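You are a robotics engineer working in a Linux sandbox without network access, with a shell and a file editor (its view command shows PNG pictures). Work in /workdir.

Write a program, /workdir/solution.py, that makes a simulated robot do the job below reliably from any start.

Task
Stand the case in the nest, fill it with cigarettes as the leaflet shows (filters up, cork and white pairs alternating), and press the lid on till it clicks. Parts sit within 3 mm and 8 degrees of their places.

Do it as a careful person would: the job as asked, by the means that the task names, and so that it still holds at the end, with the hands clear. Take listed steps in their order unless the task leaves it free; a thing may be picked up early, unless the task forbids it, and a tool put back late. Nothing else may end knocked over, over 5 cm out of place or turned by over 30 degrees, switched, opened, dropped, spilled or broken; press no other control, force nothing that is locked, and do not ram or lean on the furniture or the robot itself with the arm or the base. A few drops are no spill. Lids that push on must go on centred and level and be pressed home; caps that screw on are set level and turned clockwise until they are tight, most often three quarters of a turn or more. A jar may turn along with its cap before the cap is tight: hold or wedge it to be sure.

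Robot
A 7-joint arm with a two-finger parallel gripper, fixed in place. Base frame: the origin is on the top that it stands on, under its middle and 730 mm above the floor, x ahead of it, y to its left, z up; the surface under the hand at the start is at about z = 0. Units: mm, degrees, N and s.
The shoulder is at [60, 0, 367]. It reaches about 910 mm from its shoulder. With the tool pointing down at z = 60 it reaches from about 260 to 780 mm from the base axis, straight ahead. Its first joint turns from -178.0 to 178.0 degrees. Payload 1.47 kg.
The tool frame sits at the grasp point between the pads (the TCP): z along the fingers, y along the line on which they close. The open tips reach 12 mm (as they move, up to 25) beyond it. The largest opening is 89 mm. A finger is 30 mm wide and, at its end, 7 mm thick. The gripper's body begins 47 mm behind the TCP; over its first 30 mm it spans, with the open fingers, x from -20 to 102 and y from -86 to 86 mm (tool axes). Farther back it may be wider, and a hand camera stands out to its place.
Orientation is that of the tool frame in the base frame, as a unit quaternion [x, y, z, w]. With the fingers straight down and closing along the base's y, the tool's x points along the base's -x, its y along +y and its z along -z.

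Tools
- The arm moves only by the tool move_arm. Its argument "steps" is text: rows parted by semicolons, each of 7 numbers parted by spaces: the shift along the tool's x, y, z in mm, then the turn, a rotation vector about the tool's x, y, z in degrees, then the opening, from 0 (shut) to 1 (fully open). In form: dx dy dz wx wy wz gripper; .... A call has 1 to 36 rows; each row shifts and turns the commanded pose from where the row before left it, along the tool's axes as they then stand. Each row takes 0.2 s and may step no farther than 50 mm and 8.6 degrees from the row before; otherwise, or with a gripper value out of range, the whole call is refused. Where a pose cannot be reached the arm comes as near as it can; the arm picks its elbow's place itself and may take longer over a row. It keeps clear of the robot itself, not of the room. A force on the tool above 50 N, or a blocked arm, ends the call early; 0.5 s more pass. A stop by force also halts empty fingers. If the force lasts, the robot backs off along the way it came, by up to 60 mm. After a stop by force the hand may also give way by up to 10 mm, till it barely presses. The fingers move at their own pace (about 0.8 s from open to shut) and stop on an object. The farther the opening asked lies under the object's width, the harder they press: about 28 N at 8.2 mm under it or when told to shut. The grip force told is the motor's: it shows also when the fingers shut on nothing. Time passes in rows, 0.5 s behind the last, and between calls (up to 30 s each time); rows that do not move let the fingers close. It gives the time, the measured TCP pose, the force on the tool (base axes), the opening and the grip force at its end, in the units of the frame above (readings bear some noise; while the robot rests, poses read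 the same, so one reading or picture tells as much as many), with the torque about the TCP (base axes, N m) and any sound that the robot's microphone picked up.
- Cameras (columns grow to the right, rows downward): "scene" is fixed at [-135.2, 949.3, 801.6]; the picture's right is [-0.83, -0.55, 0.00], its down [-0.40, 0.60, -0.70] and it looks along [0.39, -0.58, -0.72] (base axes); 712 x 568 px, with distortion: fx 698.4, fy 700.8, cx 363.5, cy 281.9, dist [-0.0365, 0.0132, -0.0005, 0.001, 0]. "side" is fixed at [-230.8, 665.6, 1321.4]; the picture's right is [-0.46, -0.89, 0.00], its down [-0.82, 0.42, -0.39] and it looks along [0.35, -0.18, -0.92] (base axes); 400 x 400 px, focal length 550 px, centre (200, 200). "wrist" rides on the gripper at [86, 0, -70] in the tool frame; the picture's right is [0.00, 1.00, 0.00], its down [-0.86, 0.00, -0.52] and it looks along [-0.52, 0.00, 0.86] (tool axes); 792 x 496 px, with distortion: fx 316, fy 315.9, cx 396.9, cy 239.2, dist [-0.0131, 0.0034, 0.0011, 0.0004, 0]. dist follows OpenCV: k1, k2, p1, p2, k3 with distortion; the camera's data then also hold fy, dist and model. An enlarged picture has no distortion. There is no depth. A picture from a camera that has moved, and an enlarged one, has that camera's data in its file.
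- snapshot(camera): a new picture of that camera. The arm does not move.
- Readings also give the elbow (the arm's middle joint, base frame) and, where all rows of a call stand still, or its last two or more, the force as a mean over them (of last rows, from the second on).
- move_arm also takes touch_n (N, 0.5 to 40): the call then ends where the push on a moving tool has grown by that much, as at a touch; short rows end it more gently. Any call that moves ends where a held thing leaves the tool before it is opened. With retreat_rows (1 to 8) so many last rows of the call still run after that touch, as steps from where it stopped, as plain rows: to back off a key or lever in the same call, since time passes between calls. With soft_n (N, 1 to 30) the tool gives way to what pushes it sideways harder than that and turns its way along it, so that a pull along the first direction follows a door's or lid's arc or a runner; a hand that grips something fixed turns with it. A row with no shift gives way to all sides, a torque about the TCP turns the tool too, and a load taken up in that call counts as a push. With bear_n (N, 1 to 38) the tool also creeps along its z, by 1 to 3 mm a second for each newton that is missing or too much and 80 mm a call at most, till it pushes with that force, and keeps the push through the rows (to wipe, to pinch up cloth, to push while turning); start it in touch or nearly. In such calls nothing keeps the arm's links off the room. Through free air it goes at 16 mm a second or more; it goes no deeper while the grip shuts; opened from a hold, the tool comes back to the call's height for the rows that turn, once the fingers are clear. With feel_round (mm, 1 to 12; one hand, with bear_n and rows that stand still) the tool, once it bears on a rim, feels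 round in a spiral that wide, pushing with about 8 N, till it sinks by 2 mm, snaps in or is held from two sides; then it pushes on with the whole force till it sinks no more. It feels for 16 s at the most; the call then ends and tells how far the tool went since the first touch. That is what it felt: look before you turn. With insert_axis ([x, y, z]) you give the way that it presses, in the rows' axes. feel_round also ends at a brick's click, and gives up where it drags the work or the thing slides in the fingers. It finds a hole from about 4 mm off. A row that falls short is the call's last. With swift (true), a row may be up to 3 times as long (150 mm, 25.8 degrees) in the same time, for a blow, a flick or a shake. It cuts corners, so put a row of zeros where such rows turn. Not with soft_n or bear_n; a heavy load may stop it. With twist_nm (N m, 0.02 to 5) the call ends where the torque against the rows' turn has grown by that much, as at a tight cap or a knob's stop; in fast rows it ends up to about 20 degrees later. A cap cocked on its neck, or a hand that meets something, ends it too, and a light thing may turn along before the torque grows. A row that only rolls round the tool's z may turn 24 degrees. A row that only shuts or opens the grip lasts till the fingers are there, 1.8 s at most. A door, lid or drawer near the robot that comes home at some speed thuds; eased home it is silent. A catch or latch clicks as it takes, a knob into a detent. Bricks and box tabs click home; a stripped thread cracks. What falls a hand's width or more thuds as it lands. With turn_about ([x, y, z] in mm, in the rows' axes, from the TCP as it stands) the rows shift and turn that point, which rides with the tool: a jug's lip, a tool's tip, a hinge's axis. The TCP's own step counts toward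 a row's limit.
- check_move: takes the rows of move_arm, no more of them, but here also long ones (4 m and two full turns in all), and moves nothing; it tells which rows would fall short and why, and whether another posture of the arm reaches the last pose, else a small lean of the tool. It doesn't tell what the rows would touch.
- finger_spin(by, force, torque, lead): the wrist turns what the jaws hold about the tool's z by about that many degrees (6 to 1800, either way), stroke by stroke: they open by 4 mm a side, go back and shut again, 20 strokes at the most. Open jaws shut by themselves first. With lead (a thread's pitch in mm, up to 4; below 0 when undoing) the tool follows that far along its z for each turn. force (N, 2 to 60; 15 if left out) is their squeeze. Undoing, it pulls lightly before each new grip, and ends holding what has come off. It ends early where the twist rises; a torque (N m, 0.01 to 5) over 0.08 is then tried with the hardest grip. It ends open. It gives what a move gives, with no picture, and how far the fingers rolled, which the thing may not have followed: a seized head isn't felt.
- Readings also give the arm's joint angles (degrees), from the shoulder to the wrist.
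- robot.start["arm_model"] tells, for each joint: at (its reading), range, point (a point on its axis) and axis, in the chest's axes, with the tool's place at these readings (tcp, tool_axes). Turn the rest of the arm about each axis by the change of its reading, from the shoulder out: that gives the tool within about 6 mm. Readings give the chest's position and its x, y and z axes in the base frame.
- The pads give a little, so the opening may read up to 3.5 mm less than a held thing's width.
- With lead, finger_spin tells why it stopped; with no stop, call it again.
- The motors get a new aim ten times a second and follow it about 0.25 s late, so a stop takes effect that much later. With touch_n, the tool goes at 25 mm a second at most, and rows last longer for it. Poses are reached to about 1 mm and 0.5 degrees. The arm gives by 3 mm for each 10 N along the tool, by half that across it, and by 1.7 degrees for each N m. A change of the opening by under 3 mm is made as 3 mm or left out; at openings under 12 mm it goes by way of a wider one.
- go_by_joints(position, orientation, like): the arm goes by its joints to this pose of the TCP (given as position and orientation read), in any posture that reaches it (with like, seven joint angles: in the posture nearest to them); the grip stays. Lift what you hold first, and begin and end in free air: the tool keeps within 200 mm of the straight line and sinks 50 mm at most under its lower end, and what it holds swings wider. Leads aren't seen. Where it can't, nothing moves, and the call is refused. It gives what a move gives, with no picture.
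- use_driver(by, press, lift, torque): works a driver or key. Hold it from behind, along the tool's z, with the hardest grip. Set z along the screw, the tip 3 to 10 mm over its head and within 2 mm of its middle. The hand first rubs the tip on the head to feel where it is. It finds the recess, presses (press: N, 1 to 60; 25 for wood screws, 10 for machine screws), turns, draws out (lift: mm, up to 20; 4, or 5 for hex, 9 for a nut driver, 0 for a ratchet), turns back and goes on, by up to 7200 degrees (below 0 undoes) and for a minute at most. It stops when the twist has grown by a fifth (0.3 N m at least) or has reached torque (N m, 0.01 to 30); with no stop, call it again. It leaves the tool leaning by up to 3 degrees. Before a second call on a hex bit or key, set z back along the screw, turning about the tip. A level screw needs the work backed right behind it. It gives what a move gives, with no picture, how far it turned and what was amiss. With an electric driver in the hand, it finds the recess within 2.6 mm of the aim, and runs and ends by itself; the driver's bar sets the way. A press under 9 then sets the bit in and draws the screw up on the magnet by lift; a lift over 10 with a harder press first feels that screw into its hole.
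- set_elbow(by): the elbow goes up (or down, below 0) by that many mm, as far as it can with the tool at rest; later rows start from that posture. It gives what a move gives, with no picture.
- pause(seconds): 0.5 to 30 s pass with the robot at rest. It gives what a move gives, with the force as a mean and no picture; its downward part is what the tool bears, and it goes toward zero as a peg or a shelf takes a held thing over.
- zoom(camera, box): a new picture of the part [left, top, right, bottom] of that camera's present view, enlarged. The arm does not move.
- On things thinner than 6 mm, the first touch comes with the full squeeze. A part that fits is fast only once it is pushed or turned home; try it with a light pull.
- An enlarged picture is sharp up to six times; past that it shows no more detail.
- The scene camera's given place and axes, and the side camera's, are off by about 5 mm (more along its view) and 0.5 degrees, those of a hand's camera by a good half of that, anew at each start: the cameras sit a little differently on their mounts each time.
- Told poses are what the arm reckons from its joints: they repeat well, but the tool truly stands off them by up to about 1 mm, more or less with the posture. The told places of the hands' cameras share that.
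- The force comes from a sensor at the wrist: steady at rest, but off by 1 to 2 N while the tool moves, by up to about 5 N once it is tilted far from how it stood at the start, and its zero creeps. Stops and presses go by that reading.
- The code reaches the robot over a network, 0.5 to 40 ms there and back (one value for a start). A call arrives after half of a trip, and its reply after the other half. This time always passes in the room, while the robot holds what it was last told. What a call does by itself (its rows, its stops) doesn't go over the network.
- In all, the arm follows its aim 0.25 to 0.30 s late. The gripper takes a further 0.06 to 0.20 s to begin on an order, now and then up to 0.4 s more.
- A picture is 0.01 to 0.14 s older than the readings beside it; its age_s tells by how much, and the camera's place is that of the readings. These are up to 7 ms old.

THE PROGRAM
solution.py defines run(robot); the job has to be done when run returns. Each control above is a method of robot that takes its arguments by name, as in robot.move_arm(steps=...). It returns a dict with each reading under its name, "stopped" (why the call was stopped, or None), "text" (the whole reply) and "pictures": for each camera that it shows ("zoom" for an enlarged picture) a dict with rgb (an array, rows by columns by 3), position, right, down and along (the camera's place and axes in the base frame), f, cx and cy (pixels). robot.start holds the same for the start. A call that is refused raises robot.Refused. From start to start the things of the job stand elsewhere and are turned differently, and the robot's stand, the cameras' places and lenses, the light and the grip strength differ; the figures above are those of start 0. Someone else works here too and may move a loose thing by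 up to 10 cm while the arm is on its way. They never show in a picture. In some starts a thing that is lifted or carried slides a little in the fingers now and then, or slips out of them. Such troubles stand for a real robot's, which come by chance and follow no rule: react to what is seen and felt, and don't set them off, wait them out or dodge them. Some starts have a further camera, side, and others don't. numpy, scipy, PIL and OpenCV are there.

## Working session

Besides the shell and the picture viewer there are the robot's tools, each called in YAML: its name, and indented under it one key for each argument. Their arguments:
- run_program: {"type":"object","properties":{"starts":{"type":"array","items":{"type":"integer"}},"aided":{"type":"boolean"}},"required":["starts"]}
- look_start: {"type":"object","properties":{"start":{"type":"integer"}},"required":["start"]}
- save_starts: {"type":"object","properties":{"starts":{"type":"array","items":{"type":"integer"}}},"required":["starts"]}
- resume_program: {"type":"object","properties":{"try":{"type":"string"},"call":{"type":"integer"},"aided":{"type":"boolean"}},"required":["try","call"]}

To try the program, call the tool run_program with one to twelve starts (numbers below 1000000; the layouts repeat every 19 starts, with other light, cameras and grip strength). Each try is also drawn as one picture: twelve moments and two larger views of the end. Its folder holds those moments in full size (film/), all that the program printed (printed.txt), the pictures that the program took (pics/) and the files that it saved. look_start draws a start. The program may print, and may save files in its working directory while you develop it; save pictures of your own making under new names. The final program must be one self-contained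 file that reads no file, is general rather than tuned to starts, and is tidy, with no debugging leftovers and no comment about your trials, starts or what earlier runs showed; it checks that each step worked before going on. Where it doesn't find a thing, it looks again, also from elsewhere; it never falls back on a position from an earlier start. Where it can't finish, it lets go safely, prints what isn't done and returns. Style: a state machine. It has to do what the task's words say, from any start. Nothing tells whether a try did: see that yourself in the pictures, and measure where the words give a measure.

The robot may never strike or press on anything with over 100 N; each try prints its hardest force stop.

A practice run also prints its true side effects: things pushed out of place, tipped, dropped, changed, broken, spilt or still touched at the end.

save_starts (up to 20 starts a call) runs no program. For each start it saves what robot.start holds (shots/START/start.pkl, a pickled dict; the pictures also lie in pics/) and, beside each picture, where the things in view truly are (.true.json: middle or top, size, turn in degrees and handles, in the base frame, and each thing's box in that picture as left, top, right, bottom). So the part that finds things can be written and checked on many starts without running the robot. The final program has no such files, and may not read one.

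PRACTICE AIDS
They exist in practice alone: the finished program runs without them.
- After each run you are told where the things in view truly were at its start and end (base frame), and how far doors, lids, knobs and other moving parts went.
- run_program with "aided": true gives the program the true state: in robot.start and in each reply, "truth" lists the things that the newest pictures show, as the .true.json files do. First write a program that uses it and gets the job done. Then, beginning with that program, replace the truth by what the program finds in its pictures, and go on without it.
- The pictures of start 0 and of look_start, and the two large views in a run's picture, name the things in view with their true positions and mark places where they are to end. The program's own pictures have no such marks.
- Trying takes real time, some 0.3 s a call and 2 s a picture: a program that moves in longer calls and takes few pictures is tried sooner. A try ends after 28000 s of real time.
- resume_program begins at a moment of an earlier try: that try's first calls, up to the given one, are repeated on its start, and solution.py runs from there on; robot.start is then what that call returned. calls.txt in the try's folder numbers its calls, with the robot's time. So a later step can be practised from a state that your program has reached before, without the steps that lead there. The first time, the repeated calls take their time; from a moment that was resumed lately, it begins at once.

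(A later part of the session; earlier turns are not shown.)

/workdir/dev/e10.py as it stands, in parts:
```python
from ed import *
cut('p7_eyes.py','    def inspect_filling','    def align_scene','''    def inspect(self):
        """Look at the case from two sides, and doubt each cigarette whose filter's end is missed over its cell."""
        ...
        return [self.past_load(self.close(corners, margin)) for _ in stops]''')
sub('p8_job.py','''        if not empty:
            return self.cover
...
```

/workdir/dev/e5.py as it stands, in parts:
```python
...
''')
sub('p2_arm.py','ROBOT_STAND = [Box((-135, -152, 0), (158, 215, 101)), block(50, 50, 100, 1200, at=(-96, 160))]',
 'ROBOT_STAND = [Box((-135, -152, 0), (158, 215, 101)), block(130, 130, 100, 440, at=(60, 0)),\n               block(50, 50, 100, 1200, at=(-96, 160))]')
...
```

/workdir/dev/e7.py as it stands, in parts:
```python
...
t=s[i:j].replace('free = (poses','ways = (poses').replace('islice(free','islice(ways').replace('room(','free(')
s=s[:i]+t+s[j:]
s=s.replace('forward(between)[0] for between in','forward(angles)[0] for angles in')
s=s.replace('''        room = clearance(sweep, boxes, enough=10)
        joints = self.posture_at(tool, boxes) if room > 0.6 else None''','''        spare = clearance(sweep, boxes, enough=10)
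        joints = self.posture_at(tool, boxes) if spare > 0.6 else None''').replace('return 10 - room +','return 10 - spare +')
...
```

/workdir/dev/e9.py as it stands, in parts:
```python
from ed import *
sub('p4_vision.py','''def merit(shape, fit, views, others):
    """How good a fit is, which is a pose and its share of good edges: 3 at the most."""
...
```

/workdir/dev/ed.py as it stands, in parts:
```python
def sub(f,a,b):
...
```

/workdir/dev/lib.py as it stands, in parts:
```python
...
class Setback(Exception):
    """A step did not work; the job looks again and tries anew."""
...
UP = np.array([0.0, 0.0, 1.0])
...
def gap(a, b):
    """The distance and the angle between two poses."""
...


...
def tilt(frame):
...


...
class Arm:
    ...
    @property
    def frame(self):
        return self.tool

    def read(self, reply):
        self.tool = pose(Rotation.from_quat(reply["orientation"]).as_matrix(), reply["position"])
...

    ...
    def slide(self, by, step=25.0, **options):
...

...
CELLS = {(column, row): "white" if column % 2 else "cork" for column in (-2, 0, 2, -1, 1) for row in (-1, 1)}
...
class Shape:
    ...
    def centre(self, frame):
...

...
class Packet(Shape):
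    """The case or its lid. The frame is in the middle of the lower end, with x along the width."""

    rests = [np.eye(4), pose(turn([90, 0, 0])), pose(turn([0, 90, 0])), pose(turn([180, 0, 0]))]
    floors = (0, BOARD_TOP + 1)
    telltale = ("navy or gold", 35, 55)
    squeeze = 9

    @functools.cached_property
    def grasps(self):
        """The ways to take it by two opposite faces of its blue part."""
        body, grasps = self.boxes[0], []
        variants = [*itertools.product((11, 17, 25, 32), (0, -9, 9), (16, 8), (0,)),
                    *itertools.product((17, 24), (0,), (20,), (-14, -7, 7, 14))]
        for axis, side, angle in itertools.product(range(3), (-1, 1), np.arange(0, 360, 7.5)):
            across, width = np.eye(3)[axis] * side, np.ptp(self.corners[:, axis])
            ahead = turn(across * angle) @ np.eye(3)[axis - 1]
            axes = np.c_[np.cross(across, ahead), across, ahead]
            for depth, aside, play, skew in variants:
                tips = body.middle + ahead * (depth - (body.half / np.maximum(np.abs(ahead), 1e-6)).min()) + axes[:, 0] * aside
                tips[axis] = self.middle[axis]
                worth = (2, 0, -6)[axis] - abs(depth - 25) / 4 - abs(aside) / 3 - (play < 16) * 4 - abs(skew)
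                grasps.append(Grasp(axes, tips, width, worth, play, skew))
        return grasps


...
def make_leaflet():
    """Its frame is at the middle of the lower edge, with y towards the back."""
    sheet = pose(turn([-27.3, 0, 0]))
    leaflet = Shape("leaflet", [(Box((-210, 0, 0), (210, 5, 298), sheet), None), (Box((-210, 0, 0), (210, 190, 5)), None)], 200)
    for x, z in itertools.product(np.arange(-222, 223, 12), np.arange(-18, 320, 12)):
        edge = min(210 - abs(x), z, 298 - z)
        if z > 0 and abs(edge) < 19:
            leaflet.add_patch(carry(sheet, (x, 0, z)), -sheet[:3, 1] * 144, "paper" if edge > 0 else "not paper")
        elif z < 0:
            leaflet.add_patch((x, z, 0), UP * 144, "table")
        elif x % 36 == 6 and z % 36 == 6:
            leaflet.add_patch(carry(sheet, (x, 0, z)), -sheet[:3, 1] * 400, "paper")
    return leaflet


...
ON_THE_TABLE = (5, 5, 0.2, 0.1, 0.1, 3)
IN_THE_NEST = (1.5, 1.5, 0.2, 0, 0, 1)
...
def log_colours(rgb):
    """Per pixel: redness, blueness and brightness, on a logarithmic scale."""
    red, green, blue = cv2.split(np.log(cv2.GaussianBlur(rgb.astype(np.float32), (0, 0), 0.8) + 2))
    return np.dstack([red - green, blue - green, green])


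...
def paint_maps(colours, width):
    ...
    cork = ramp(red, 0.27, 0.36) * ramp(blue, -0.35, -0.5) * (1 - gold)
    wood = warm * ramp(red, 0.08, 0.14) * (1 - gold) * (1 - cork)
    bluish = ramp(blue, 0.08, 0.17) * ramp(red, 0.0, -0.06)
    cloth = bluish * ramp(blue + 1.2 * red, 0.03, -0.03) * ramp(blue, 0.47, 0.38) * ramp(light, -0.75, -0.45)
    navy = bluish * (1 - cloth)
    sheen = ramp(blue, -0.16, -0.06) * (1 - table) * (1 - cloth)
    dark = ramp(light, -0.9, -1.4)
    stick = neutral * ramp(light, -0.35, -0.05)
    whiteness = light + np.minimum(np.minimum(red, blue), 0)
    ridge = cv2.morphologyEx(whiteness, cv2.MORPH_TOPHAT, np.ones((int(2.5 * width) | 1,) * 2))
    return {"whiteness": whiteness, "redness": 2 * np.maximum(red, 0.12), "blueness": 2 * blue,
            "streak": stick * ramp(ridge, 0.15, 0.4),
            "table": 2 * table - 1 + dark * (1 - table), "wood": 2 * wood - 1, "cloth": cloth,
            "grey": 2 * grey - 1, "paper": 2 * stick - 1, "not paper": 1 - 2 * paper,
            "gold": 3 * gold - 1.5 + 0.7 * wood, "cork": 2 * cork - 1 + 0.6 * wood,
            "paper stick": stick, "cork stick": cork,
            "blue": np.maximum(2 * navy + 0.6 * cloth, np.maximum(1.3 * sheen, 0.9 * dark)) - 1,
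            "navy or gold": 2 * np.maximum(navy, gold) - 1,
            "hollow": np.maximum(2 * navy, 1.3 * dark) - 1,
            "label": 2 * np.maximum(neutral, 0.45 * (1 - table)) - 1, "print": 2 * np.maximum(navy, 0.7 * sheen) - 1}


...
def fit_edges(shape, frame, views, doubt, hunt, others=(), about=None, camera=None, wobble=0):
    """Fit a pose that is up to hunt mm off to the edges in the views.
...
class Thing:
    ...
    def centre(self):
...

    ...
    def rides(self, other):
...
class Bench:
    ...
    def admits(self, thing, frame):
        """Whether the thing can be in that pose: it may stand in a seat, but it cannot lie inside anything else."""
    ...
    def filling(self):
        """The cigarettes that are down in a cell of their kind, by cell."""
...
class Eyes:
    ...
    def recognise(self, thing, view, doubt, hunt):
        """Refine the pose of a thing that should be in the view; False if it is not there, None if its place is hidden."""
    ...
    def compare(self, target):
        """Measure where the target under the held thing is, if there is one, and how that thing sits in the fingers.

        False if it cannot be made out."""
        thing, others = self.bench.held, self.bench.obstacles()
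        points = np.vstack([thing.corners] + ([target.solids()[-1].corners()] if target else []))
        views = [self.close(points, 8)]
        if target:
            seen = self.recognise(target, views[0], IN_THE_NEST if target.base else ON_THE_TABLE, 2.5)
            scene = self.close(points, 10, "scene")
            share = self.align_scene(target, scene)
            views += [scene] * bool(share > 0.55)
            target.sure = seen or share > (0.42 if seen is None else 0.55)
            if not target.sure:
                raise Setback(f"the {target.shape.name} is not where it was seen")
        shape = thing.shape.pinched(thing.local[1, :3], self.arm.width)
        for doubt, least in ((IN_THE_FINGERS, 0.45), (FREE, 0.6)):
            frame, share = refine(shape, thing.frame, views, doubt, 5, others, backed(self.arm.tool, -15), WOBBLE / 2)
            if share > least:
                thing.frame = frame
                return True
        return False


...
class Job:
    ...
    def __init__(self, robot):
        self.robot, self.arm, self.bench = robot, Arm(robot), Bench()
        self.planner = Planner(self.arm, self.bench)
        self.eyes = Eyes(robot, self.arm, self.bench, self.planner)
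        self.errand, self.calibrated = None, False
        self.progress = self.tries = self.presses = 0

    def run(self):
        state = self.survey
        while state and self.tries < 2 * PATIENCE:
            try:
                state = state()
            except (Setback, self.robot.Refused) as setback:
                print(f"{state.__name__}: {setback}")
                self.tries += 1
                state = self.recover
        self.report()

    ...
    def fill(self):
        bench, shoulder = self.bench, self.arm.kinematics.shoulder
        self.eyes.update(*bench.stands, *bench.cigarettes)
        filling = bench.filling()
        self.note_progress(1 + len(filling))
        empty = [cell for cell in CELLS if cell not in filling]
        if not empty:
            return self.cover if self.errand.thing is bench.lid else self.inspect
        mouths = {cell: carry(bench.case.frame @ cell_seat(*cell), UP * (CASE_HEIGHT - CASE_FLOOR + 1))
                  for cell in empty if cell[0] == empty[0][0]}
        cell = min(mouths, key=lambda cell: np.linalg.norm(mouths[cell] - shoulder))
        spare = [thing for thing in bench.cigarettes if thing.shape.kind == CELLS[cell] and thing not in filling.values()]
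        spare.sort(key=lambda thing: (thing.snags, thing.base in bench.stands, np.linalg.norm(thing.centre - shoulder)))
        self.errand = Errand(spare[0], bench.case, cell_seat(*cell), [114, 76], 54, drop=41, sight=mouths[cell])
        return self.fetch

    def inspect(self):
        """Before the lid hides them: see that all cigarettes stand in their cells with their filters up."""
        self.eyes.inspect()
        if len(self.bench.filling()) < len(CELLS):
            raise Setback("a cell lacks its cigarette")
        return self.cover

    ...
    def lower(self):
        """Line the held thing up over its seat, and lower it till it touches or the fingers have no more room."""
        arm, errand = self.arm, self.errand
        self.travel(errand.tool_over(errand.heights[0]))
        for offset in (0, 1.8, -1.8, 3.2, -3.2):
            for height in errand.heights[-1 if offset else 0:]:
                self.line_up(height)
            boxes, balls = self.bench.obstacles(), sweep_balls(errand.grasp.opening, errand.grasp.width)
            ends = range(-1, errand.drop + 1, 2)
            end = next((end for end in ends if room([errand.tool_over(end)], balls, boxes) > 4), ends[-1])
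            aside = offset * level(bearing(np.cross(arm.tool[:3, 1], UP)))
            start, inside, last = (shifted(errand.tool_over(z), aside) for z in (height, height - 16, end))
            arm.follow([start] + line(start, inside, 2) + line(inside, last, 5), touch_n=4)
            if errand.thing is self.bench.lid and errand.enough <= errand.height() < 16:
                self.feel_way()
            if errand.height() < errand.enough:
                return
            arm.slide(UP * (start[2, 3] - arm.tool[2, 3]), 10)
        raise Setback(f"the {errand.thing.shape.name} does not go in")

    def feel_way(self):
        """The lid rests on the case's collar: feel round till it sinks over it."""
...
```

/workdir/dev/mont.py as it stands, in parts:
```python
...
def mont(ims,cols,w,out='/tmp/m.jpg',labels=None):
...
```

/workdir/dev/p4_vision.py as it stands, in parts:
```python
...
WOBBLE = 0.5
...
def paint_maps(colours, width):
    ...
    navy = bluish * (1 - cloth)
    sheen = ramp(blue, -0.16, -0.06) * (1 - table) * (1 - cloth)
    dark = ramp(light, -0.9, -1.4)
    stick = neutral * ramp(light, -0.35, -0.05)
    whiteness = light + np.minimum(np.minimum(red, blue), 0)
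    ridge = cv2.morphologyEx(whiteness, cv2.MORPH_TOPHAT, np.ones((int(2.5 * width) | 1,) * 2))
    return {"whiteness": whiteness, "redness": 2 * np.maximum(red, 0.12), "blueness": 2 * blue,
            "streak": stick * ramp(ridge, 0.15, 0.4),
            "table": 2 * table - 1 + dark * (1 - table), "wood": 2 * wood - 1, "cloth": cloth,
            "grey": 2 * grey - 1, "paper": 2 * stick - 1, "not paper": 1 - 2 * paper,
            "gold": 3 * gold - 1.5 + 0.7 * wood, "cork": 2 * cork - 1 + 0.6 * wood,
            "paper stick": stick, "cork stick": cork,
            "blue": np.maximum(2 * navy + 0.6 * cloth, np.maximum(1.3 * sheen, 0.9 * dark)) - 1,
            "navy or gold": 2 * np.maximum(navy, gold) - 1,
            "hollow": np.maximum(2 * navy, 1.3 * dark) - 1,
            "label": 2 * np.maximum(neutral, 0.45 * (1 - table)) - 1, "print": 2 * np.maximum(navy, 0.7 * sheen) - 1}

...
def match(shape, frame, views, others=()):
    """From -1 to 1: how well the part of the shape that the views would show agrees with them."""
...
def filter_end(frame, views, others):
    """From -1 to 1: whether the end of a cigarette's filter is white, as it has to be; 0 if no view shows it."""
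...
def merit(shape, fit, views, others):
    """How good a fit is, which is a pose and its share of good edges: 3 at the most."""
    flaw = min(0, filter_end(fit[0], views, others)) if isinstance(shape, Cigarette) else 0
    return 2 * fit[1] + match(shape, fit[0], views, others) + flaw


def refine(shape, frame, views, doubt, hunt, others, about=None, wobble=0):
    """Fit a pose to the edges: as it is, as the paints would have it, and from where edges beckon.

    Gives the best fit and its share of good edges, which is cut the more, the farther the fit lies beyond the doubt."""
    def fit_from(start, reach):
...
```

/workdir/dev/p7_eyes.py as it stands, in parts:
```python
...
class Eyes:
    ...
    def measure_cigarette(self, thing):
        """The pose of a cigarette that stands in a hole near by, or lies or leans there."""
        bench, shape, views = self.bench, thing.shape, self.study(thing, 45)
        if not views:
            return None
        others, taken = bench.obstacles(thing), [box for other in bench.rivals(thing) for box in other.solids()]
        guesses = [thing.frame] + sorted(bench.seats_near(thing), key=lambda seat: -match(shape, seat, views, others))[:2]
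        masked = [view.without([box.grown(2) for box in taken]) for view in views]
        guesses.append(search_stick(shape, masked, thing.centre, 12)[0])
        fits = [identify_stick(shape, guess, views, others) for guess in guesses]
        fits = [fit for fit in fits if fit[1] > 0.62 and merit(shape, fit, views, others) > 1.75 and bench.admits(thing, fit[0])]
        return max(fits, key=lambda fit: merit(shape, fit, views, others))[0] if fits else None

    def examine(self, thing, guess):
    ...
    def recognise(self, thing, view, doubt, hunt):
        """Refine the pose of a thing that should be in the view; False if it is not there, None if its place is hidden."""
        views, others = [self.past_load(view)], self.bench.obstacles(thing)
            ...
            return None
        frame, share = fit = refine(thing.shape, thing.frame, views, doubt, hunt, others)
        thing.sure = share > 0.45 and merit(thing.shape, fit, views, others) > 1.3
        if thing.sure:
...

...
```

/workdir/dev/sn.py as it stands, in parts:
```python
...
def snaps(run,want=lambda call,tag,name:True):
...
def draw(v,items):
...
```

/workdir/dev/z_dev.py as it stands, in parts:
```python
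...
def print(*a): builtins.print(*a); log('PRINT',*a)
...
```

View /tmp/m.jpg

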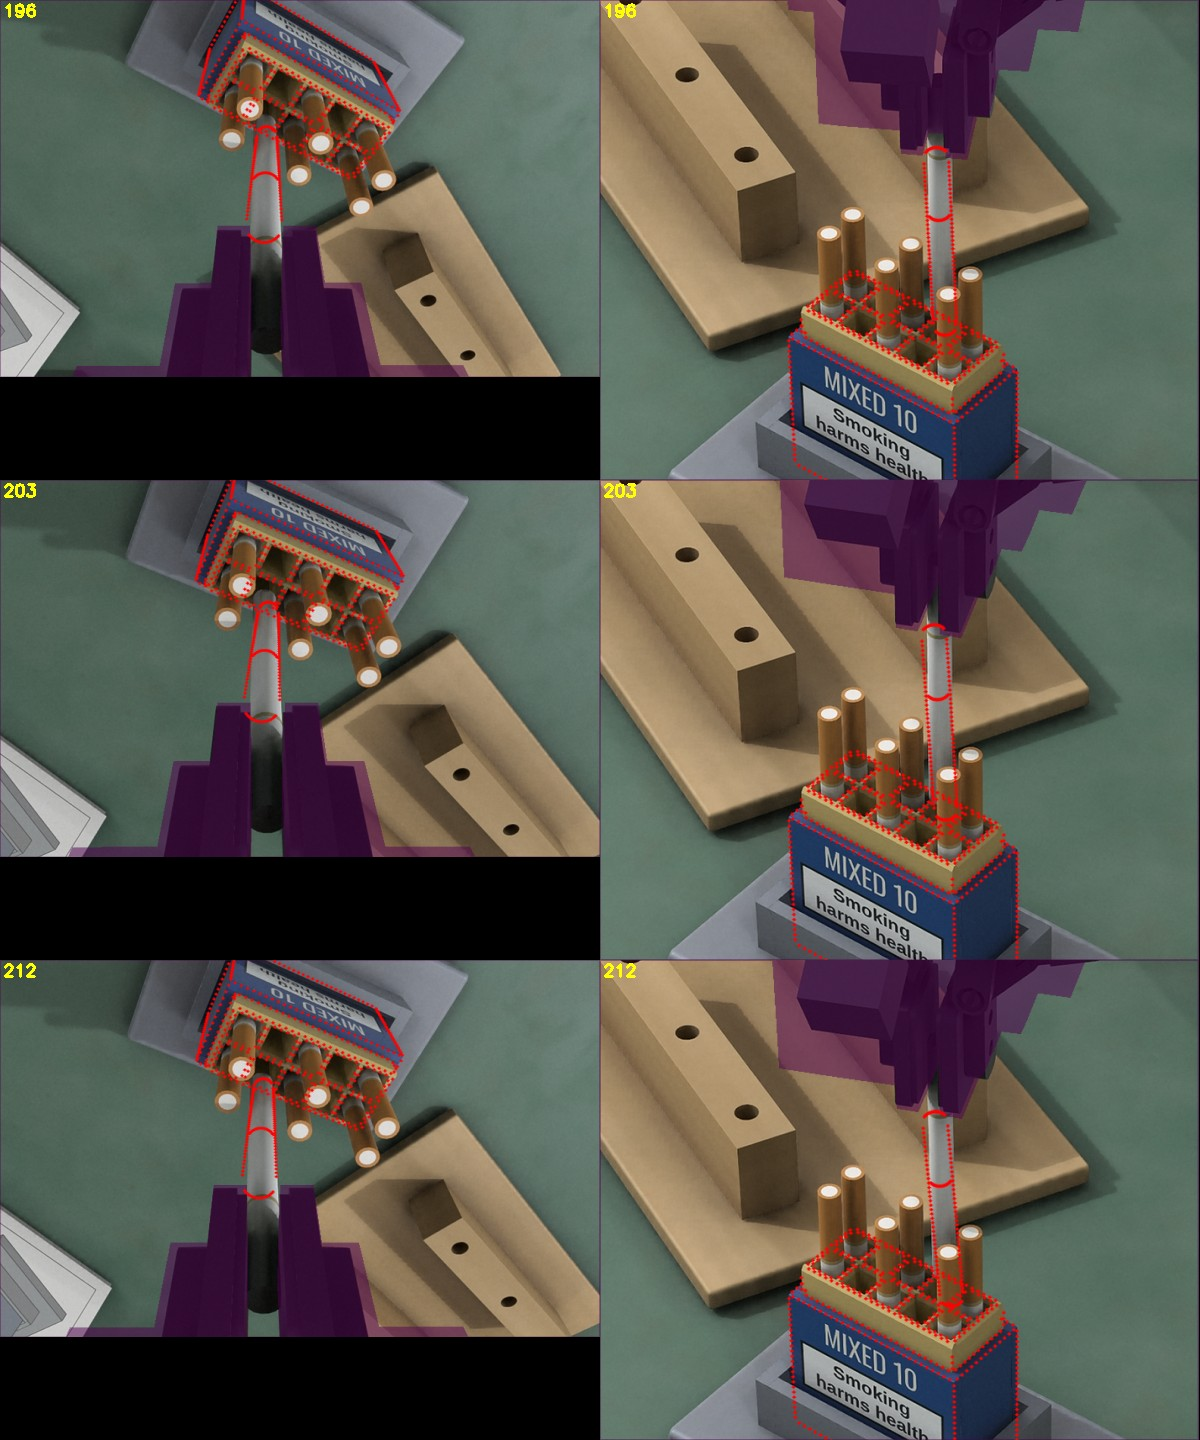

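```bash
cd /workdir/dev; cat ed.py build.sh; python - <<'E'
from ed import *
sub('p4_vision.py','''    """How good a fit is, which is a pose and its share of good edges: 3 at the most."""
    flaw = min(0, filter_end(fit[0], views, others)) if isinstance(shape, Cigarette) else 0
    return 2 * fit[1] + match(shape, fit[0], views, others) + flaw
''','''    """How good a fit is, which is a pose and its share of good edges: 3 at the most."""
    return 2 * fit[1] + match(shape, fit[0], views, others)


def open_merit(shape, fit, views, others):
    """The merit of a fit for a thing that is out of the fingers' shade, where a filter's end has to show white."""
    flaw = min(0, filter_end(fit[0], views, others)) if isinstance(shape, Cigarette) else 0
    return merit(shape, fit, views, others) + flaw
''')
sub('p7_eyes.py','''        fits = [fit for fit in fits if fit[1] > 0.62 and merit(shape, fit, views, others) > 1.75 and bench.admits(thing, fit[0])]
        return max(fits, key=lambda fit: merit(shape, fit, views, others))[0] if fits else None
''','''        worth = functools.partial(open_merit, shape, views=views, others=others)
        fits = [fit for fit in fits if fit[1] > 0.62 and worth(fit) > 1.75 and bench.admits(thing, fit[0])]
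        return max(fits, key=worth)[0] if fits else None
''')
sub('p7_eyes.py','share > 0.45 and merit(thing.shape, fit, views, others) > 1.3','share > 0.45 and open_merit(thing.shape, fit, views, others) > 1.3')
E
sh build.sh
cat > t_h4.py <<'E'
import sys
from sn import *
for run in sys.argv[1:]:
  print(run)
  for call,tag,a in snaps(run,lambda c,t,n:t.startswith('held(') and 'cigarette' in n):
    sh,frame,views,doubt,hunt,others,about,r=a
    if r[1]>0.75 and gap(r[0],frame)[0]<5: continue
    f,q=refine(sh,frame,views,doubt,hunt,others,about,WOBBLE/2)
    print(call,sh.kind,'old',sh.centre(r[0])-sh.centre(frame),f'{tilt(r[0]):.1f} q{r[1]:.2f}','new',sh.centre(f)-sh.centre(frame),f'{tilt(f):.1f} q{q:.2f}')
E
python t_h4.py 025_start94 025_start93 025_start83
```

```text
def sub(f,a,b):
    s=open(f).read(); assert a in s,(f,a); open(f,'w').write(s.replace(a,b))
def cut(f,a,b,new):
    s=open(f).read(); i=s.index(a); j=s.index(b,i) if b else len(s); open(f,'w').write(s[:i]+new+s[j:])
cd /workdir/dev; cat $(ls p[0-9]_*.py) > lib.py; cat lib.py z_dev.py > devlib.py
[ "$1" = dev ] && cp devlib.py ../solution.py
[ "$1" = final ] && cp lib.py ../solution.py
python -c "import devlib"
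025_start94
196 white old [  0.1   0.  -18.8] 16.0 q0.31 new [-0.5 -0.6  0.3] 2.0 q0.93
203 white old [ -0.   -0.1 -20.6] 14.1 q0.28 new [ 0.2  0.7 -0.3] 1.4 q0.91
212 white old [ -0.9  -1.1 -24.1] 14.1 q0.28 new [0.2 0.2 0.5] 0.3 q0.93
025_start93
78 cork old [1.1 1.6 1.4] 0.6 q0.75 new [1.3 1.4 1.5] 0.9 q0.73
198 white old [0.3 0.2 8. ] 0.1 q0.68 new [0.2 0.3 0.1] 0.2 q0.88
201 white old [ 0.7 -0.  12.8] 1.8 q0.43 new [-0.1 -0.5 -1.5] 0.3 q0.75
206 white old [-0.2 -0.1 -7.7] 0.5 q0.72 new [-0.2 -0.1 -7.7] 0.5 q0.72
269 white old [1.5 1.  5.4] 0.5 q0.80 new [1.5 1.  5.4] 0.5 q0.80
025_start83
264 white old [ 0.4  1.3 15.4] 1.9 q0.56 new [0.4 0.5 0.3] 0.1 q0.88
267 white old [ 0.2 -0.3 -3.6] 0.4 q0.68 new [ 0.2 -0.3 -3.6] 0.4 q0.68
270 white old [-0.5 -0.7 -3.8] 1.5 q0.71 new [-0.5 -0.7 -3.8] 1.5 q0.71
273 white old [-0.2  0.7 -5. ] 1.0 q0.75 new [-0.1  0.4 -6.9] 0.5 q0.80
282 white old [ 0.5  0.5 14.8] 3.7 q0.58 new [ 0.2 -0.4 -0.3] 0.2 q0.91
285 white old [-0.1 -0.3 -1.6] 0.4 q0.73 new [-0.1 -0.3 -1.6] 0.4 q0.73
288 white old [-0.3 -0.5  0.1] 0.9 q0.70 new [-0.3 -0.5  0.1] 0.9 q0.70
```

```bash
cd /workdir; grep -n -B22 -A8 "PRINT deliver" runs/025_start82/log.txt | cut -c1-200; echo ------; grep -n -B7 -A12 "PRINT fetch" runs/025_start94/log.txt | cut -c1-200; grep -c felt runs/025_start*/log.txt; grep -h "inspect" runs/025_start*/log.txt
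```

```text
21-[65]   target nest [558.1 102.4  18.1] tilt 0.1 moved [3.2 4.3 0.1] 0.2deg q0.92 m1.00 
22-[66]   scene nest q0.54
23-[66]   held(1) case [555.   98.6  85.8] tilt 0.7 moved [0.3 0.7 2.7] 0.6deg q0.92 m0.75 
24-[68]   target nest [558.3 102.6  18.1] tilt 0.1 moved [0.2 0.2 0. ] 0.0deg q0.95 m0.94 
25-[69]   scene nest q0.56
26-[69]   held(2) case [559.1 102.2  82.2] tilt 1.3 moved [ 0.5 -0.4 -1.7] 1.1deg q0.84 m0.81 
27-[71]   REPLY move_arm stopped in row 9: touch [538.1, 117.0, 90.5] | None [2.1, -0.6, 1.7] 70.4
28-[75]   target nest [557.9 102.4  18.1] tilt 0.1 moved [-0.3 -0.2  0. ] 0.0deg q0.92 m1.00 
29-[76]   scene nest q0.48
30-[76]   held(1) case [557.8 102.3  85.3] tilt 1.0 moved [-0.6  0.5  1.7] 1.2deg q0.95 m0.78 
31-[78]   REPLY move_arm stopped in row 9: touch [540.0, 113.4, 88.8] | None [1.6, -0.9, 1.7] 70.0
32-[82]   target nest [560.1 105.4  18.3] tilt 0.4 moved [2.2 2.9 0.2] 0.3deg q0.89 m0.98 
33-[83]   scene nest q0.38
34-[83]   held(1) case [558.9 103.1  83.6] tilt 0.0 moved [ 0.3 -0.3 -0. ] 0.1deg q0.98 m0.73 
35-[85]   target nest [559.8 104.8  18.8] tilt 0.3 moved [-0.3 -0.6  0.4] 0.1deg q0.83 m1.00 
36-[86]   scene nest q0.50
37-[86]   held(1) case [561.4 105.2  83.3] tilt 0.3 moved [ 0.2 -0.1  0.3] 0.8deg q0.98 m0.75 
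38-[88]   REPLY move_arm stopped in row 8: touch [538.6, 119.5, 90.0] | None [2.2, -0.7, 1.5] 70.0
39-[92]   target nest [558.9 103.3  19.1] tilt 0.3 moved [-0.9 -1.5  0.3] 0.1deg q0.78 m1.00 
40-[93]   scene nest q0.53
41-[93]   held(1) case [560.3 104.2  83.9] tilt 0.2 moved [ 0.5 -0.2 -0.1] 0.3deg q0.98 m0.73 
42-[95]   REPLY move_arm stopped in row 9: touch [542.7, 114.5, 90.1] | None [2.0, -0.5, 1.7] 70.0
43:[97] PRINT deliver: the case does not go in
44-[101]   target nest [554.9  98.2  18.9] tilt 0.3 moved [-3.9 -5.1 -0.2] 0.2deg q0.94 m1.00 
45-[102]   scene nest q0.73
46-[102]   held(2) case [558.2 103.6 107.9] tilt 0.2 moved [-0.3  0.4 -0.8] 0.6deg q0.83 m0.78 
47-[105]   scene nest q0.71
48-[105]   held(2) case [554.6  97.7 108.8] tilt 0.4 moved [ 0.2 -0.4 -0. ] 0.6deg q0.84 m0.80 
49-[108]   target nest [555.   98.1  18.9] tilt 0.3 moved [ 0.1 -0.1  0. ] 0.0deg q0.97 m1.00 
50-[109]   scene nest q0.72
51-[109]   held(2) case [554.8  98.4  83.7] tilt 0.6 moved [ 0.  -0.2  0.3] 0.3deg q0.89 m0.80 
------
159-[294]   target case [336.4 386.   51.7] tilt 0.0 moved [-0.2  1.2  0.1] 0.2deg q0.87 m0.45 
160-[294] inspect 10 0.4s
161-[298] identify lid [385.6 699.2  26.3] tilt 83.0 moved [0.1 0.  0.1] 0.3deg q0.98 m1.00 
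162-[298] choose lid 2 NONE 0.2s
163-[298] choose lid 36 NONE 0.0s
164-[298] choose lid 36 w48/64 skew 0 lean 24/30 head 41/66 to [561.9  40.2  18.1] 0.4s
165-[300] confirm lid [434.4 698.5  26.7] tilt 82.3 moved [48.7 -0.7  0.4] 0.8deg q-0.22 m0.81 
166:[300] PRINT fetch: the lid is not where it was seen
167-[305] identify lid [452.  702.3  18.9] tilt 1.0 moved [66.4  3.1 -7.5] 90.4deg q0.16 m0.62 
168-[310] suggest lid [449. 701.  18.] [164. 858.  29.] [185. 877.  41.] 1.5s 
169-[314] identify lid [448.7 699.9  18.1] tilt 89.4 moved [ 0.1 -1.3  0.2] 0.4deg q0.90 m1.02 
170-[314] choose lid 2 NONE 0.0s
171-[314] choose lid 36 NONE 0.0s
172-[314] choose lid 36 w48/64 skew 0 lean 30/30 head 51/-54 to [520.6  35.9  18.1] 0.4s
173-[316] confirm lid [448.9 699.9  18.7] tilt 89.5 moved [0.2 0.  0.5] 0.2deg q0.92 m1.04 
174-[319] grip True 46.7
175-[323]   held(1) lid [541.3  52.7  58.9] tilt 89.8 moved [0.4 1.4 0.5] 0.4deg q0.82 m0.97 
176-[325]   REPLY move_arm stopped in row 14: touch [532.7, 59.0, 41.7] | None [-1.2, -0.4, 0.5] 46.7
177-[326] lowered lid [521.1  35.7  19.6] [-1.  -1.2  0.7]
178-[332] identify lid [540.9  50.4  19. ] tilt 89.8 moved [ 0.3  0.7 -0.6] 0.7deg q0.87 m0.94 
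runs/025_start81/log.txt:1
runs/025_start82/log.txt:1
runs/025_start83/log.txt:1
runs/025_start84/log.txt:0
runs/025_start85/log.txt:0
runs/025_start92/log.txt:0
runs/025_start93/log.txt:0
runs/025_start94/log.txt:0
[263] inspect 10 0.4s
[313] inspect 10 0.4s
[319] inspect 10 0.4s
[293] inspect 10 0.4s
[266] inspect 10 0.4s
[265] inspect 10 0.4s
[285] inspect 10 0.4s
[294] inspect 10 0.4s
```

```bash
cd /workdir/dev; sed -n 8,21p ../runs/025_start82/log.txt | cut -c1-200; python - <<'E'
from sn import *
from mont import mont
ims=[];lab=[]
for call,tag,a in snaps('025_start82',lambda c,t,n:t=='target' and c in (62,65,68,108)):
    sh,frame,views,doubt,hunt,others,about,r=a
    ims.append(draw(views[0],[(sh,r[0])])); lab.append(call)
    f,q=refine(sh,frame,views,IN_THE_NEST,hunt,others)
    f2,q2=fit_edges(sh,frame,views,IN_THE_NEST,0.5,others)
    print(call,sh.centre(frame),sh.centre(r[0]),r[1],'narrow',sh.centre(f),q,'stay',sh.centre(f2),q2)
mont(ims,2,600,labels=lab)
E
grep -h "target nest" ../runs/02[345]_start*/log.txt | awk '{print}' | sed -E 's/.*moved \[([^]]*)\].* (q[-0-9.]+).*/\1 \2/' | awk '{d=sqrt($1*$1+$2*$2); if(d>1.5) print d,$0}' | sort -n | tail -20; grep -h "target nest" ../runs/02[345]_start*/log.txt | wc -l
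```

```text
[33] idstand cork stand [666.1 288.3  23. ] tilt 0.0 moved [-5.5 -1.2 -0. ] 0.1deg q0.00 m0.90 
[37] idstand white stand [334.1 -56.   23. ] tilt 0.0 moved [-5.8  0.7  0. ] 0.2deg q0.00 m0.85 
[41] identify lid [ 368.9 -162.1   25.7] tilt 97.2 moved [-1.9  3.2  4.1] 5.1deg q0.88 m1.00 
[45] identify case [506.1  -9.3  23.9] tilt 82.4 moved [-1.9  0.8  2.3] 4.5deg q0.70 m0.93 
[45] choose case 2 w72/88 skew 0 lean 37/45 head 31/-35 to [554.9  97.8  14. ] 1.2s
[47] confirm case [505.9  -9.4  23.7] tilt 81.7 moved [-0.3 -0.1 -0.2] 0.7deg q0.96 m0.79 
[50] grip True 70.0
[55]   scene nest q0.66
[55]   held(2) case [555.1  97.3 106. ] tilt 0.5 moved [ 0.2 -0.3 -2.4] 0.6deg q0.81 m0.82 
[58]   target nest [554.9  98.1  18. ] tilt 0.0 moved [-0.1  0.3  0. ] 0.1deg q0.92 m1.00 
[59]   scene nest q0.72
[59]   held(2) case [554.6  98.   83. ] tilt 0.8 moved [-0.6  0.2 -0.3] 0.7deg q0.83 m0.80 
[61]   REPLY move_arm stopped in row 10: touch [536.7, 111.8, 86.7] | None [2.1, -0.2, 0.7] 70.0
[65]   target nest [558.1 102.4  18.1] tilt 0.1 moved [3.2 4.3 0.1] 0.2deg q0.92 m1.00 
65 [554.9  98.1  18. ] [558.1 102.4  18.1] 0.9246214306655421 narrow [555.  98.  18.] 0.9195630463510225 stay [555.  98.  18.] 0.9210526315789473
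68 [558.1 102.4  18.1] [558.3 102.6  18.1] 0.9471702343195357 narrow [558.2 102.6  18.1] 0.946111441361628 stay [558.2 102.6  18.1] 0.9473684210526315
108 [554.9  98.2  18.9] [555.   98.1  18.9] 0.9721572803154871 narrow [555.3  98.4  19.1] 0.9906277209747718 stay [555.   98.1  18.9] 0.9722222222222222
1.74929 -0.9 -1.5  0.3 q0.78
3.64005 2.2 2.9 0.2 q0.89
5.36004 3.2 4.3 0.1 q0.92
6.42028 -3.9 -5.1 -0.2 q0.94
56
```

View /tmp/m.jpg

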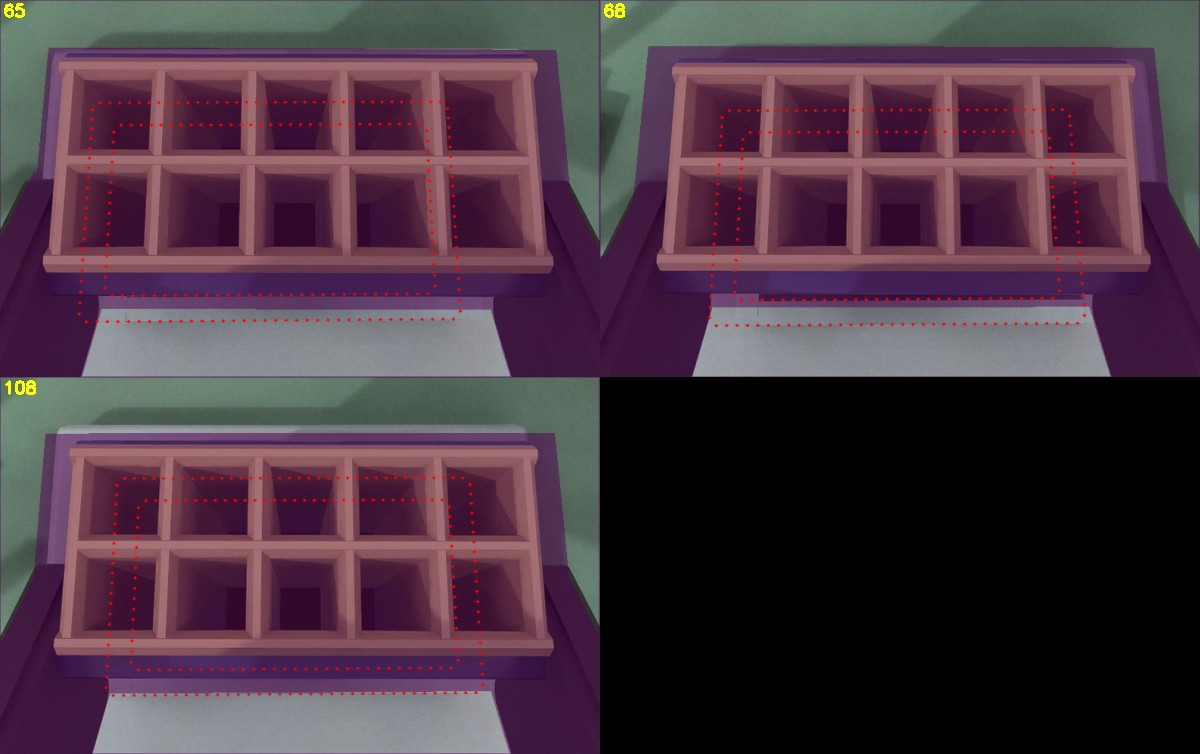

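```bash
cd /workdir; for f in runs/02[2345]_start*/log.txt; do awk -v f=$(basename $(dirname $f)) '/choose case/{n=0;z=""} /REPLY move_arm stopped/{n++; z=z" "$11} /lowered case/{printf "%s:%d%s %s %s %s| ", f,n,z,$(NF-2),$(NF-1),$NF}' $f; done | fold -w 220; echo; sed -n 51,58p runs/025_start82/log.txt | cut -c1-200; tail -22 dev/z_dev.py
```

```text
022_start54:1 74.6] 1.5 -0.3 -0.1]| 022_start55:1 76.8] [-0.1 0.6 0.4]| 022_start56:0 0. -0.6 0.1]| 022_start57:1 74.7] [-0.2 0.1 0.4]| 022_start58:1 70.7] [-0.1 -0.1 0.1]| 022_start59:1 66.5] [-0.1 -0.5 0.6]| 022_start6
0:1 82.2] [0.3 0.3 0.7]| 022_start61:1 67.6] [-0.6 0.2 -0.1]| 023_start62:1 70.1] [-0.4 2.2 -0.6]| 023_start63:1 68.0] [-2.2 0.8 0.9]| 023_start64:1 55.2] 0.7 0. ]| 023_start65:1 37.3] [-0.2 -0.1 1.1]| 023_start65:1 39.2
] [-2.8 1.9 -0.8]| 023_start65:1 69.3] 0. -0.3 0.6]| 023_start66:1 69.2] 0.4 -0.2 0.6]| 023_start67:1 94.0] [0.2 0.2 0.3]| 023_start68:1 68.5] 0. -0.1 0.5]| 023_start69:1 82.1] [-1. 0.3 1.5]| 024_start76:1 74.9] [-1. -0.
6 1.1]| 024_start77:1 69.1] [0. 0.8 0.7]| 024_start78:1 68.5] 0.3 -0.4 0.3]| 024_start79:0 [-0.4 0.2 -0.3]| 024_start80:1 67.8] 0.4 1. ]| 024_start89:1 74.5] [-0.2 0. 0.1]| 024_start90:1 74.5] [-0.1 0.3 0.6]| 024_start91
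:1 67.8] -0.2 0. ]| 024_start91:1 81.3] [-0.2 0.8 -0.2]| 025_start81:1 74.3] 0.1 0.3 -0.1]| 025_start82:6 86.7] 90.5] 88.8] 90.0] 90.1] 68.4] 2.3 -0.7 1.2]| 025_start83:0 [0.4 0.3 0.3]| 025_start83:1 68.0] 0.1 0. -0.2]| 
025_start84:1 37.7] [0.2 0.8 0.6]| 025_start84:1 62.2] [-0.3 1.2 2.1]| 025_start85:1 69.9] 0. -0.3 0.4]| 025_start92:1 73.4] [-0.5 0. 0.5]| 025_start93:1 69.3] [-1.1 -0.4 0.1]| 025_start94:1 74.4] [-0.7 0.1 1.2]| 
[109]   held(2) case [554.8  98.4  83.7] tilt 0.6 moved [ 0.  -0.2  0.3] 0.3deg q0.89 m0.80 
[111]   REPLY move_arm stopped in row 13: touch [536.2, 111.0, 68.4] | None [2.1, -0.7, 1.5] 70.0
[112] lowered case [555.1  97.6  15.2] [ 2.3 -0.7  1.2]
[118] identify case [554.8  97.7  49.6] tilt 0.6 moved [-0.4  0.  -1.7] 0.9deg q0.86 m0.79 
[118] choose cork cigarette 24 w8/24 skew 0 lean 0/0 head 25/9 to [534.9  80.6  58.6] 0.1s
[120] racked cork cigarette [598.7 282.4  61. ] tilt 0.0 moved [ 0.4 -1.1 -0. ] 0.0deg q0.98 m0.78 
[123] grip True 7.6
[127]   target case [554.9  97.3  49.5] tilt 0.0 moved [ 0.2 -0.  -0.1] 0.2deg q0.64 m0.83 
    desc('calib',shape,r[0],r,views,()); snap('calib',shape,r[0],views,r); log('  cam',camera.offset[:3,3],np.round(turn_vector(camera.offset[:3,:3])*10))
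    return r
def _ch(s,r,t,thing,goals,sight=None,skew=False):
    if not r: return log('choose',thing.shape.name,len(goals),'NONE',f'{t:.1f}s')
    a,b=thing.frame@r[0].tool,r[1]@r[0].held
    log('choose',thing.shape.name,len(goals),f'w{r[0].width:.0f}/{r[0].opening:.0f} skew {gap(r[0].tool,r[0].held)[1]:.0f} lean {180-tilt(a):.0f}/{180-tilt(b):.0f} head {bearing(a[:3,0]):.0f}/{bearing(b[:3,0]):.0f} to',r[1][:3,3],f'{t:.1f}s')
spy(Planner,'choose',_ch)
spy(Bench,'suggestions',lambda s,r,t,thing,v,a:log('suggest',thing.shape.name,*[thing.shape.centre(f).round() for f in r[:4]],f'{t:.1f}s',truth_err(thing.shape,r[0]) if r else ''))
spy(Planner,'stroke',lambda s,r,t,thing:log('stroke',r and (r[0][:3,3],r[1][:3,3],round(180-tilt(r[0]))),f'{t:.1f}s'))
spy(Eyes,'inspect',lambda s,r,t:log('inspect',len(s.bench.filling()),f'{t:.1f}s'))
spy(Arm,'untwist',lambda s,r,t,*a:log('untwist',s.joints))
spy(Job,'feel_way',lambda s,r,t:log('felt',s.arm.tool[2,3]-s.errand.tool_over(0)[2,3]))
spy(Arm,'grip',lambda s,r,t,*a:log('grip',r,s.width))
spy(Job,'lower',lambda s,r,t,*a,**k:log('lowered',s.bench.held.shape.name,s.bench.held.frame[:3,3],s.arm.force))
def print(*a): builtins.print(*a); log('PRINT',*a)
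def run(robot):
    t0=time.process_time()
    try: CTX['job']=job=Job(Rec(robot)); job.run()
    except Exception: log(traceback.format_exc()); builtins.print(traceback.format_exc()[-600:])
    finally:
        import resource
        builtins.print(f'calls {len(REC)} cpu {time.process_time()-t0:.0f} mem {resource.getrusage(0).ru_maxrss//1000}')
```

```bash
cd /workdir/dev; python - <<'E'
from ed import *
sub('p7_eyes.py','self.recognise(target, views[0], IN_THE_NEST if target.base else ON_THE_TABLE, 2.5)','self.recognise(target, views[0], IN_PLACE, 2.5)')
for f in ('p4_vision.py','p7_eyes.py','z_dev.py'): sub(f,'IN_THE_NEST','IN_PLACE')
sub('p8_job.py','''        self.errand, self.calibrated = None, False
''','''        self.errand, self.calibrated, self.inspected = None, False, False
''')
sub('p8_job.py','''            return self.cover if self.errand.thing is bench.lid else self.inspect
''','''            return self.cover if self.inspected else self.inspect
        self.inspected = False
''')
sub('p8_job.py','''        if len(self.bench.filling()) < len(CELLS):
            raise Setback("a cell lacks its cigarette")
''','''        self.inspected = len(self.bench.filling()) == len(CELLS)
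        if not self.inspected:
            raise Setback("a cell lacks its cigarette")
''')
sub('p8_job.py','''            arm.slide(UP * (start[2, 3] - arm.tool[2, 3]), 10)
        raise''','''            arm.slide(UP * (start[2, 3] - arm.tool[2, 3]), 10)
        if errand.target:
            errand.target.sure = False
        raise''')
sub('p8_job.py','except (Setback, self.robot.Refused) as setback:','except (Setback, self.robot.Refused, ValueError) as setback:')
sub('p2_arm.py','''    def frame(self):
        return self.tool
''','''    def frame(self):
        """The pose on which a held thing rides."""
        return self.tool
''')
E
sh build.sh; python - <<'E'
import ast,re,collections
src=open('lib.py').read(); t=ast.parse(src)
words=collections.Counter(re.findall(r'[A-Za-z_][A-Za-z_0-9]*',re.sub(r'""".*?"""|#.*','',src,flags=0)))
for n in ast.walk(t):
    if isinstance(n,(ast.FunctionDef,ast.ClassDef)) and words[n.name]<2: print('unused def',n.name)
    if isinstance(n,ast.FunctionDef):
        loads={x.id for x in ast.walk(n) if isinstance(x,ast.Name) and isinstance(x.ctx,ast.Load)}
        stores={x.id for x in ast.walk(n) if isinstance(x,ast.Name) and isinstance(x.ctx,ast.Store)}|{a.arg for a in n.args.args}
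        u=stores-loads-{'_','self','cls'}
        if u: print('unused in',n.name,u)
attrL={x.attr for x in ast.walk(t) if isinstance(x,ast.Attribute) and isinstance(x.ctx,ast.Load)}
attrS={x.attr for x in ast.walk(t) if isinstance(x,ast.Attribute) and isinstance(x.ctx,ast.Store)}
print('attrs',attrS-attrL)
for n in t.body:
    if isinstance(n,ast.Assign):
        for x in ast.walk(n.targets[0]):
            if isinstance(x,ast.Name) and words[x.id]<2: print('const',x.id)
for p in ["whiteness","redness","blueness","streak","table","wood","cloth","grey","paper","not paper","gold","cork","paper stick","cork stick","blue","navy or gold","hollow","label","print"]:
    print(p,src.count('"%s"'%p),end='; ')
print(); print(collections.Counter(min(len(l)//10*10,130) for l in src.split('\n') if len(l)>110))
E
```

```text
unused in outline {'eye'}
unused in outline {'rough'}
attrs set()
whiteness 4; redness 2; blueness 2; streak 2; table 5; wood 5; cloth 1; grey 4; paper 7; not paper 2; gold 3; cork 7; paper stick 1; cork stick 1; blue 4; navy or gold 2; hollow 2; label 2; print 2; 
Counter({110: 73, 120: 41, 130: 5})
```

```bash
cd /workdir/dev; sed -i 's/ "wood": 2 \* wood - 1, "cloth": cloth,/ "wood": 2 * wood - 1,/' p4_vision.py; awk 'length>120{print FILENAME":"FNR": "$0}' p[0-9]_*.py | sed -E 's/: +/: /' 
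```

```text
p3_shapes.py:95: shape.boxes = [Box(*(np.array([box.low, box.high]) - self.middle) * scale[:3] + self.middle) for box in self.boxes]
p3_shapes.py:130: tips = body.middle + ahead * (depth - (body.half / np.maximum(np.abs(ahead), 1e-6)).min()) + axes[:, 0] * aside
p3_shapes.py:194: solids = [(block(CASE_WIDTH, CASE_DEPTH, 0, CASE_SHOULDER), "blue"), (block(66, 28, CASE_SHOULDER, CASE_HEIGHT), "gold")]
p3_shapes.py:240: leaflet = Shape("leaflet", [(Box((-210, 0, 0), (210, 5, 298), sheet), None), (Box((-210, 0, 0), (210, 190, 5)), None)], 200)
p4_vision.py:54: self.rgb = cv2.undistort(self.rgb, lens(picture["fy"]), np.array(picture["dist"], float), None, lens(self.focal))
p4_vision.py:118: self.paints.update({name: np.int8(np.round(80 * np.clip(value, -1.5, 1.5))) for name, value in maps.items()})
p4_vision.py:221: return np.c_[tips[:, 0], flanks("whiteness", points[:, 1:joint]), flanks(filter_paint, points[:, joint:-1]), tips[:, 1]]
p4_vision.py:279: evidence, witnesses = evidence + shown * np.maximum(view.sample(paint, view.project(grid)), -0.3), witnesses + shown
p4_vision.py:321: sticks = np.c_[place + random.normal(0, scatter, ways.shape) + ways * random.uniform(-0.8, 0.8, (len(ways), 1)), ways]
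p4_vision.py:326: pull = sticks[random.integers(crowd // 5, size=crowd)] - sticks + random.permutation(sticks) - random.permutation(sticks)
p4_vision.py:364: evidence.append((view, np.float32(own), np.float32(facing), view.edge_field(0.6 * view.scale(shape.centre(frame)))))
p4_vision.py:449: for share, reach in ((1, 0.8 + hunt / 4), (0.6, 0.8 + hunt / 6), (0.3, 0.8 + hunt / 12), (0, 0.8), (0, 0.55), (0, 0.45)):
p4_vision.py:450: matches = [match_edges(shape, frame, view, hunt * share, reach, others) for frame, view in zip(frames(moved), views)]
p4_vision.py:503: scores, corners, starts = judge(frames), shape.corners @ frames[:, :3, :3].transpose(0, 2, 1) + frames[:, None, :3, 3], []
p4_vision.py:511: """Fit a thing that stands on the table and the offset of the views' camera together. Gives the pose and its share."""
p4_vision.py:533: starts += [frame] + [polish(shape, start, judge_of(shape, views), (3, 3, 0, 0, 0, 3), rounds=5)[0] for start in flats]
p4_vision.py:536: return max(((frame, share * admits(frame)) for frame, share in fits), key=lambda fit: merit(shape, fit, views, others))
p4_vision.py:561: frame = fit_edges(shape, pose(axes, middle - axes @ shape.middle), views, (2, 2, 0, 0, 0, 2), 2, others, wobble=WOBBLE)[0]
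p5_bench.py:100: if other is not thing and other.sure and other.shape.telltale == thing.shape.telltale and other is not self.leaflet]
p5_bench.py:108: found = [fit for fit in stick_candidates(thing.shape, views, area, self.screens()) if self.admits(thing, fit[0])]
p5_bench.py:157: if thing.shape.kind == kind and np.all(seat_error(thing.local, cell_seat(*cell))[:2] < np.array([5, 3.5]))}
p5_bench.py:163: grid, radius, bare = (values[(radius > 330) & (radius < 640)] for values in (grid, radius, self.ground.bare.ravel()))
p5_bench.py:165: worth = np.minimum(spare, 120) - 0.2 * np.abs(radius - 480) - 0.03 * np.linalg.norm(grid - self.nest.centre, axis=1)
p5_bench.py:211: found = [frame for frame, _ in search(LEAFLET, views, places, 28, keep=3) if paint_match(LEAFLET, frame, views) > 0.45]
p5_bench.py:229: found = [search(shape, views, around(place, 20) if size > 120 else [place], 11, shape.floors, keep=1)[0] for place in places]
p6_planner.py:72: if free(poses[-1:], TALLEST) >= 18 and free(poses) >= least and self.posture_at(poses[-1], boxes) is not None)
p6_planner.py:82: if free(up[-1:] + across, TALLEST * (len(across) > 2)) >= 18 and self.posture_along(poses, joints, boxes) is not None:
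p6_planner.py:153: if reachable(k) and self.way(raised(picks[k], thing.rise), picking(k)[1], raised(tool, HOVER), balls, boxes):
p6_planner.py:175: standing = [seat @ twin for base, seat in self.bench.seats(thing) for twin in twins if base in self.bench.stands]
p6_planner.py:198: for swivel, drag, roll, aside in itertools.product(range(0, 360, 90), leans, leans, (0, -0.6, 0.6, -0.9, 0.9)):
p6_planner.py:203: if block(30, 14, 0, finger_reach(0)).at(start).distance(tail - ahead * np.arange(40)[:, None]).min() < 1:
p6_planner.py:210: if joints is not None and self.posture_along(poses, joints, boxes) is not None and self.route(poses[0], opening=0):
p6_planner.py:219: leaning = [turn(level(azimuth - 90) * lean) @ hand_axes(azimuth + angle, pitch) for lean in (0, 15, 30, 45, -20)]
p6_planner.py:225: """The elbow drifts aside as the tool moves. Set it right by the joints, where the empty hand has room for that."""
p6_planner.py:243: """Move the tool by a free way to the first goal that has one, and that much room to spare; False if none has."""
p6_planner.py:255: homes = [pose(hand_axes(azimuth, 28), np.r_[shoulder[:2], HIGH] + level(azimuth) * radius) for radius in (400, 470, 540)]
p7_eyes.py:20: blinds += [Box(ball[:3] - 0.8 * ball[3], ball[:3] + 0.8 * ball[3]) for ball in arm.kinematics.links(arm.joints)]
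p7_eyes.py:85: views += [self.close(nest.corners, 14) for _ in self.visit(nest.centre, 110, 2, (-60, 60, 0, -120, 120), pitch=22)]
p7_eyes.py:133: guesses = [thing.frame] + sorted(bench.seats_near(thing), key=lambda seat: -match(shape, seat, views, others))[:2]
p7_eyes.py:155: """Measure the thing's pose: where it was last seen, else where its base has gone, else near by, else anywhere."""
p7_eyes.py:180: """Refine the pose of a thing that should be in the view; False if it is not there, None if its place is hidden."""
p7_eyes.py:208: """Shift the scene camera so that its view has the target where it is known to be. Gives the share of good edges."""
p8_job.py:136: spare = [thing for thing in bench.cigarettes if thing.shape.kind == CELLS[cell] and thing not in filling.values()]
```

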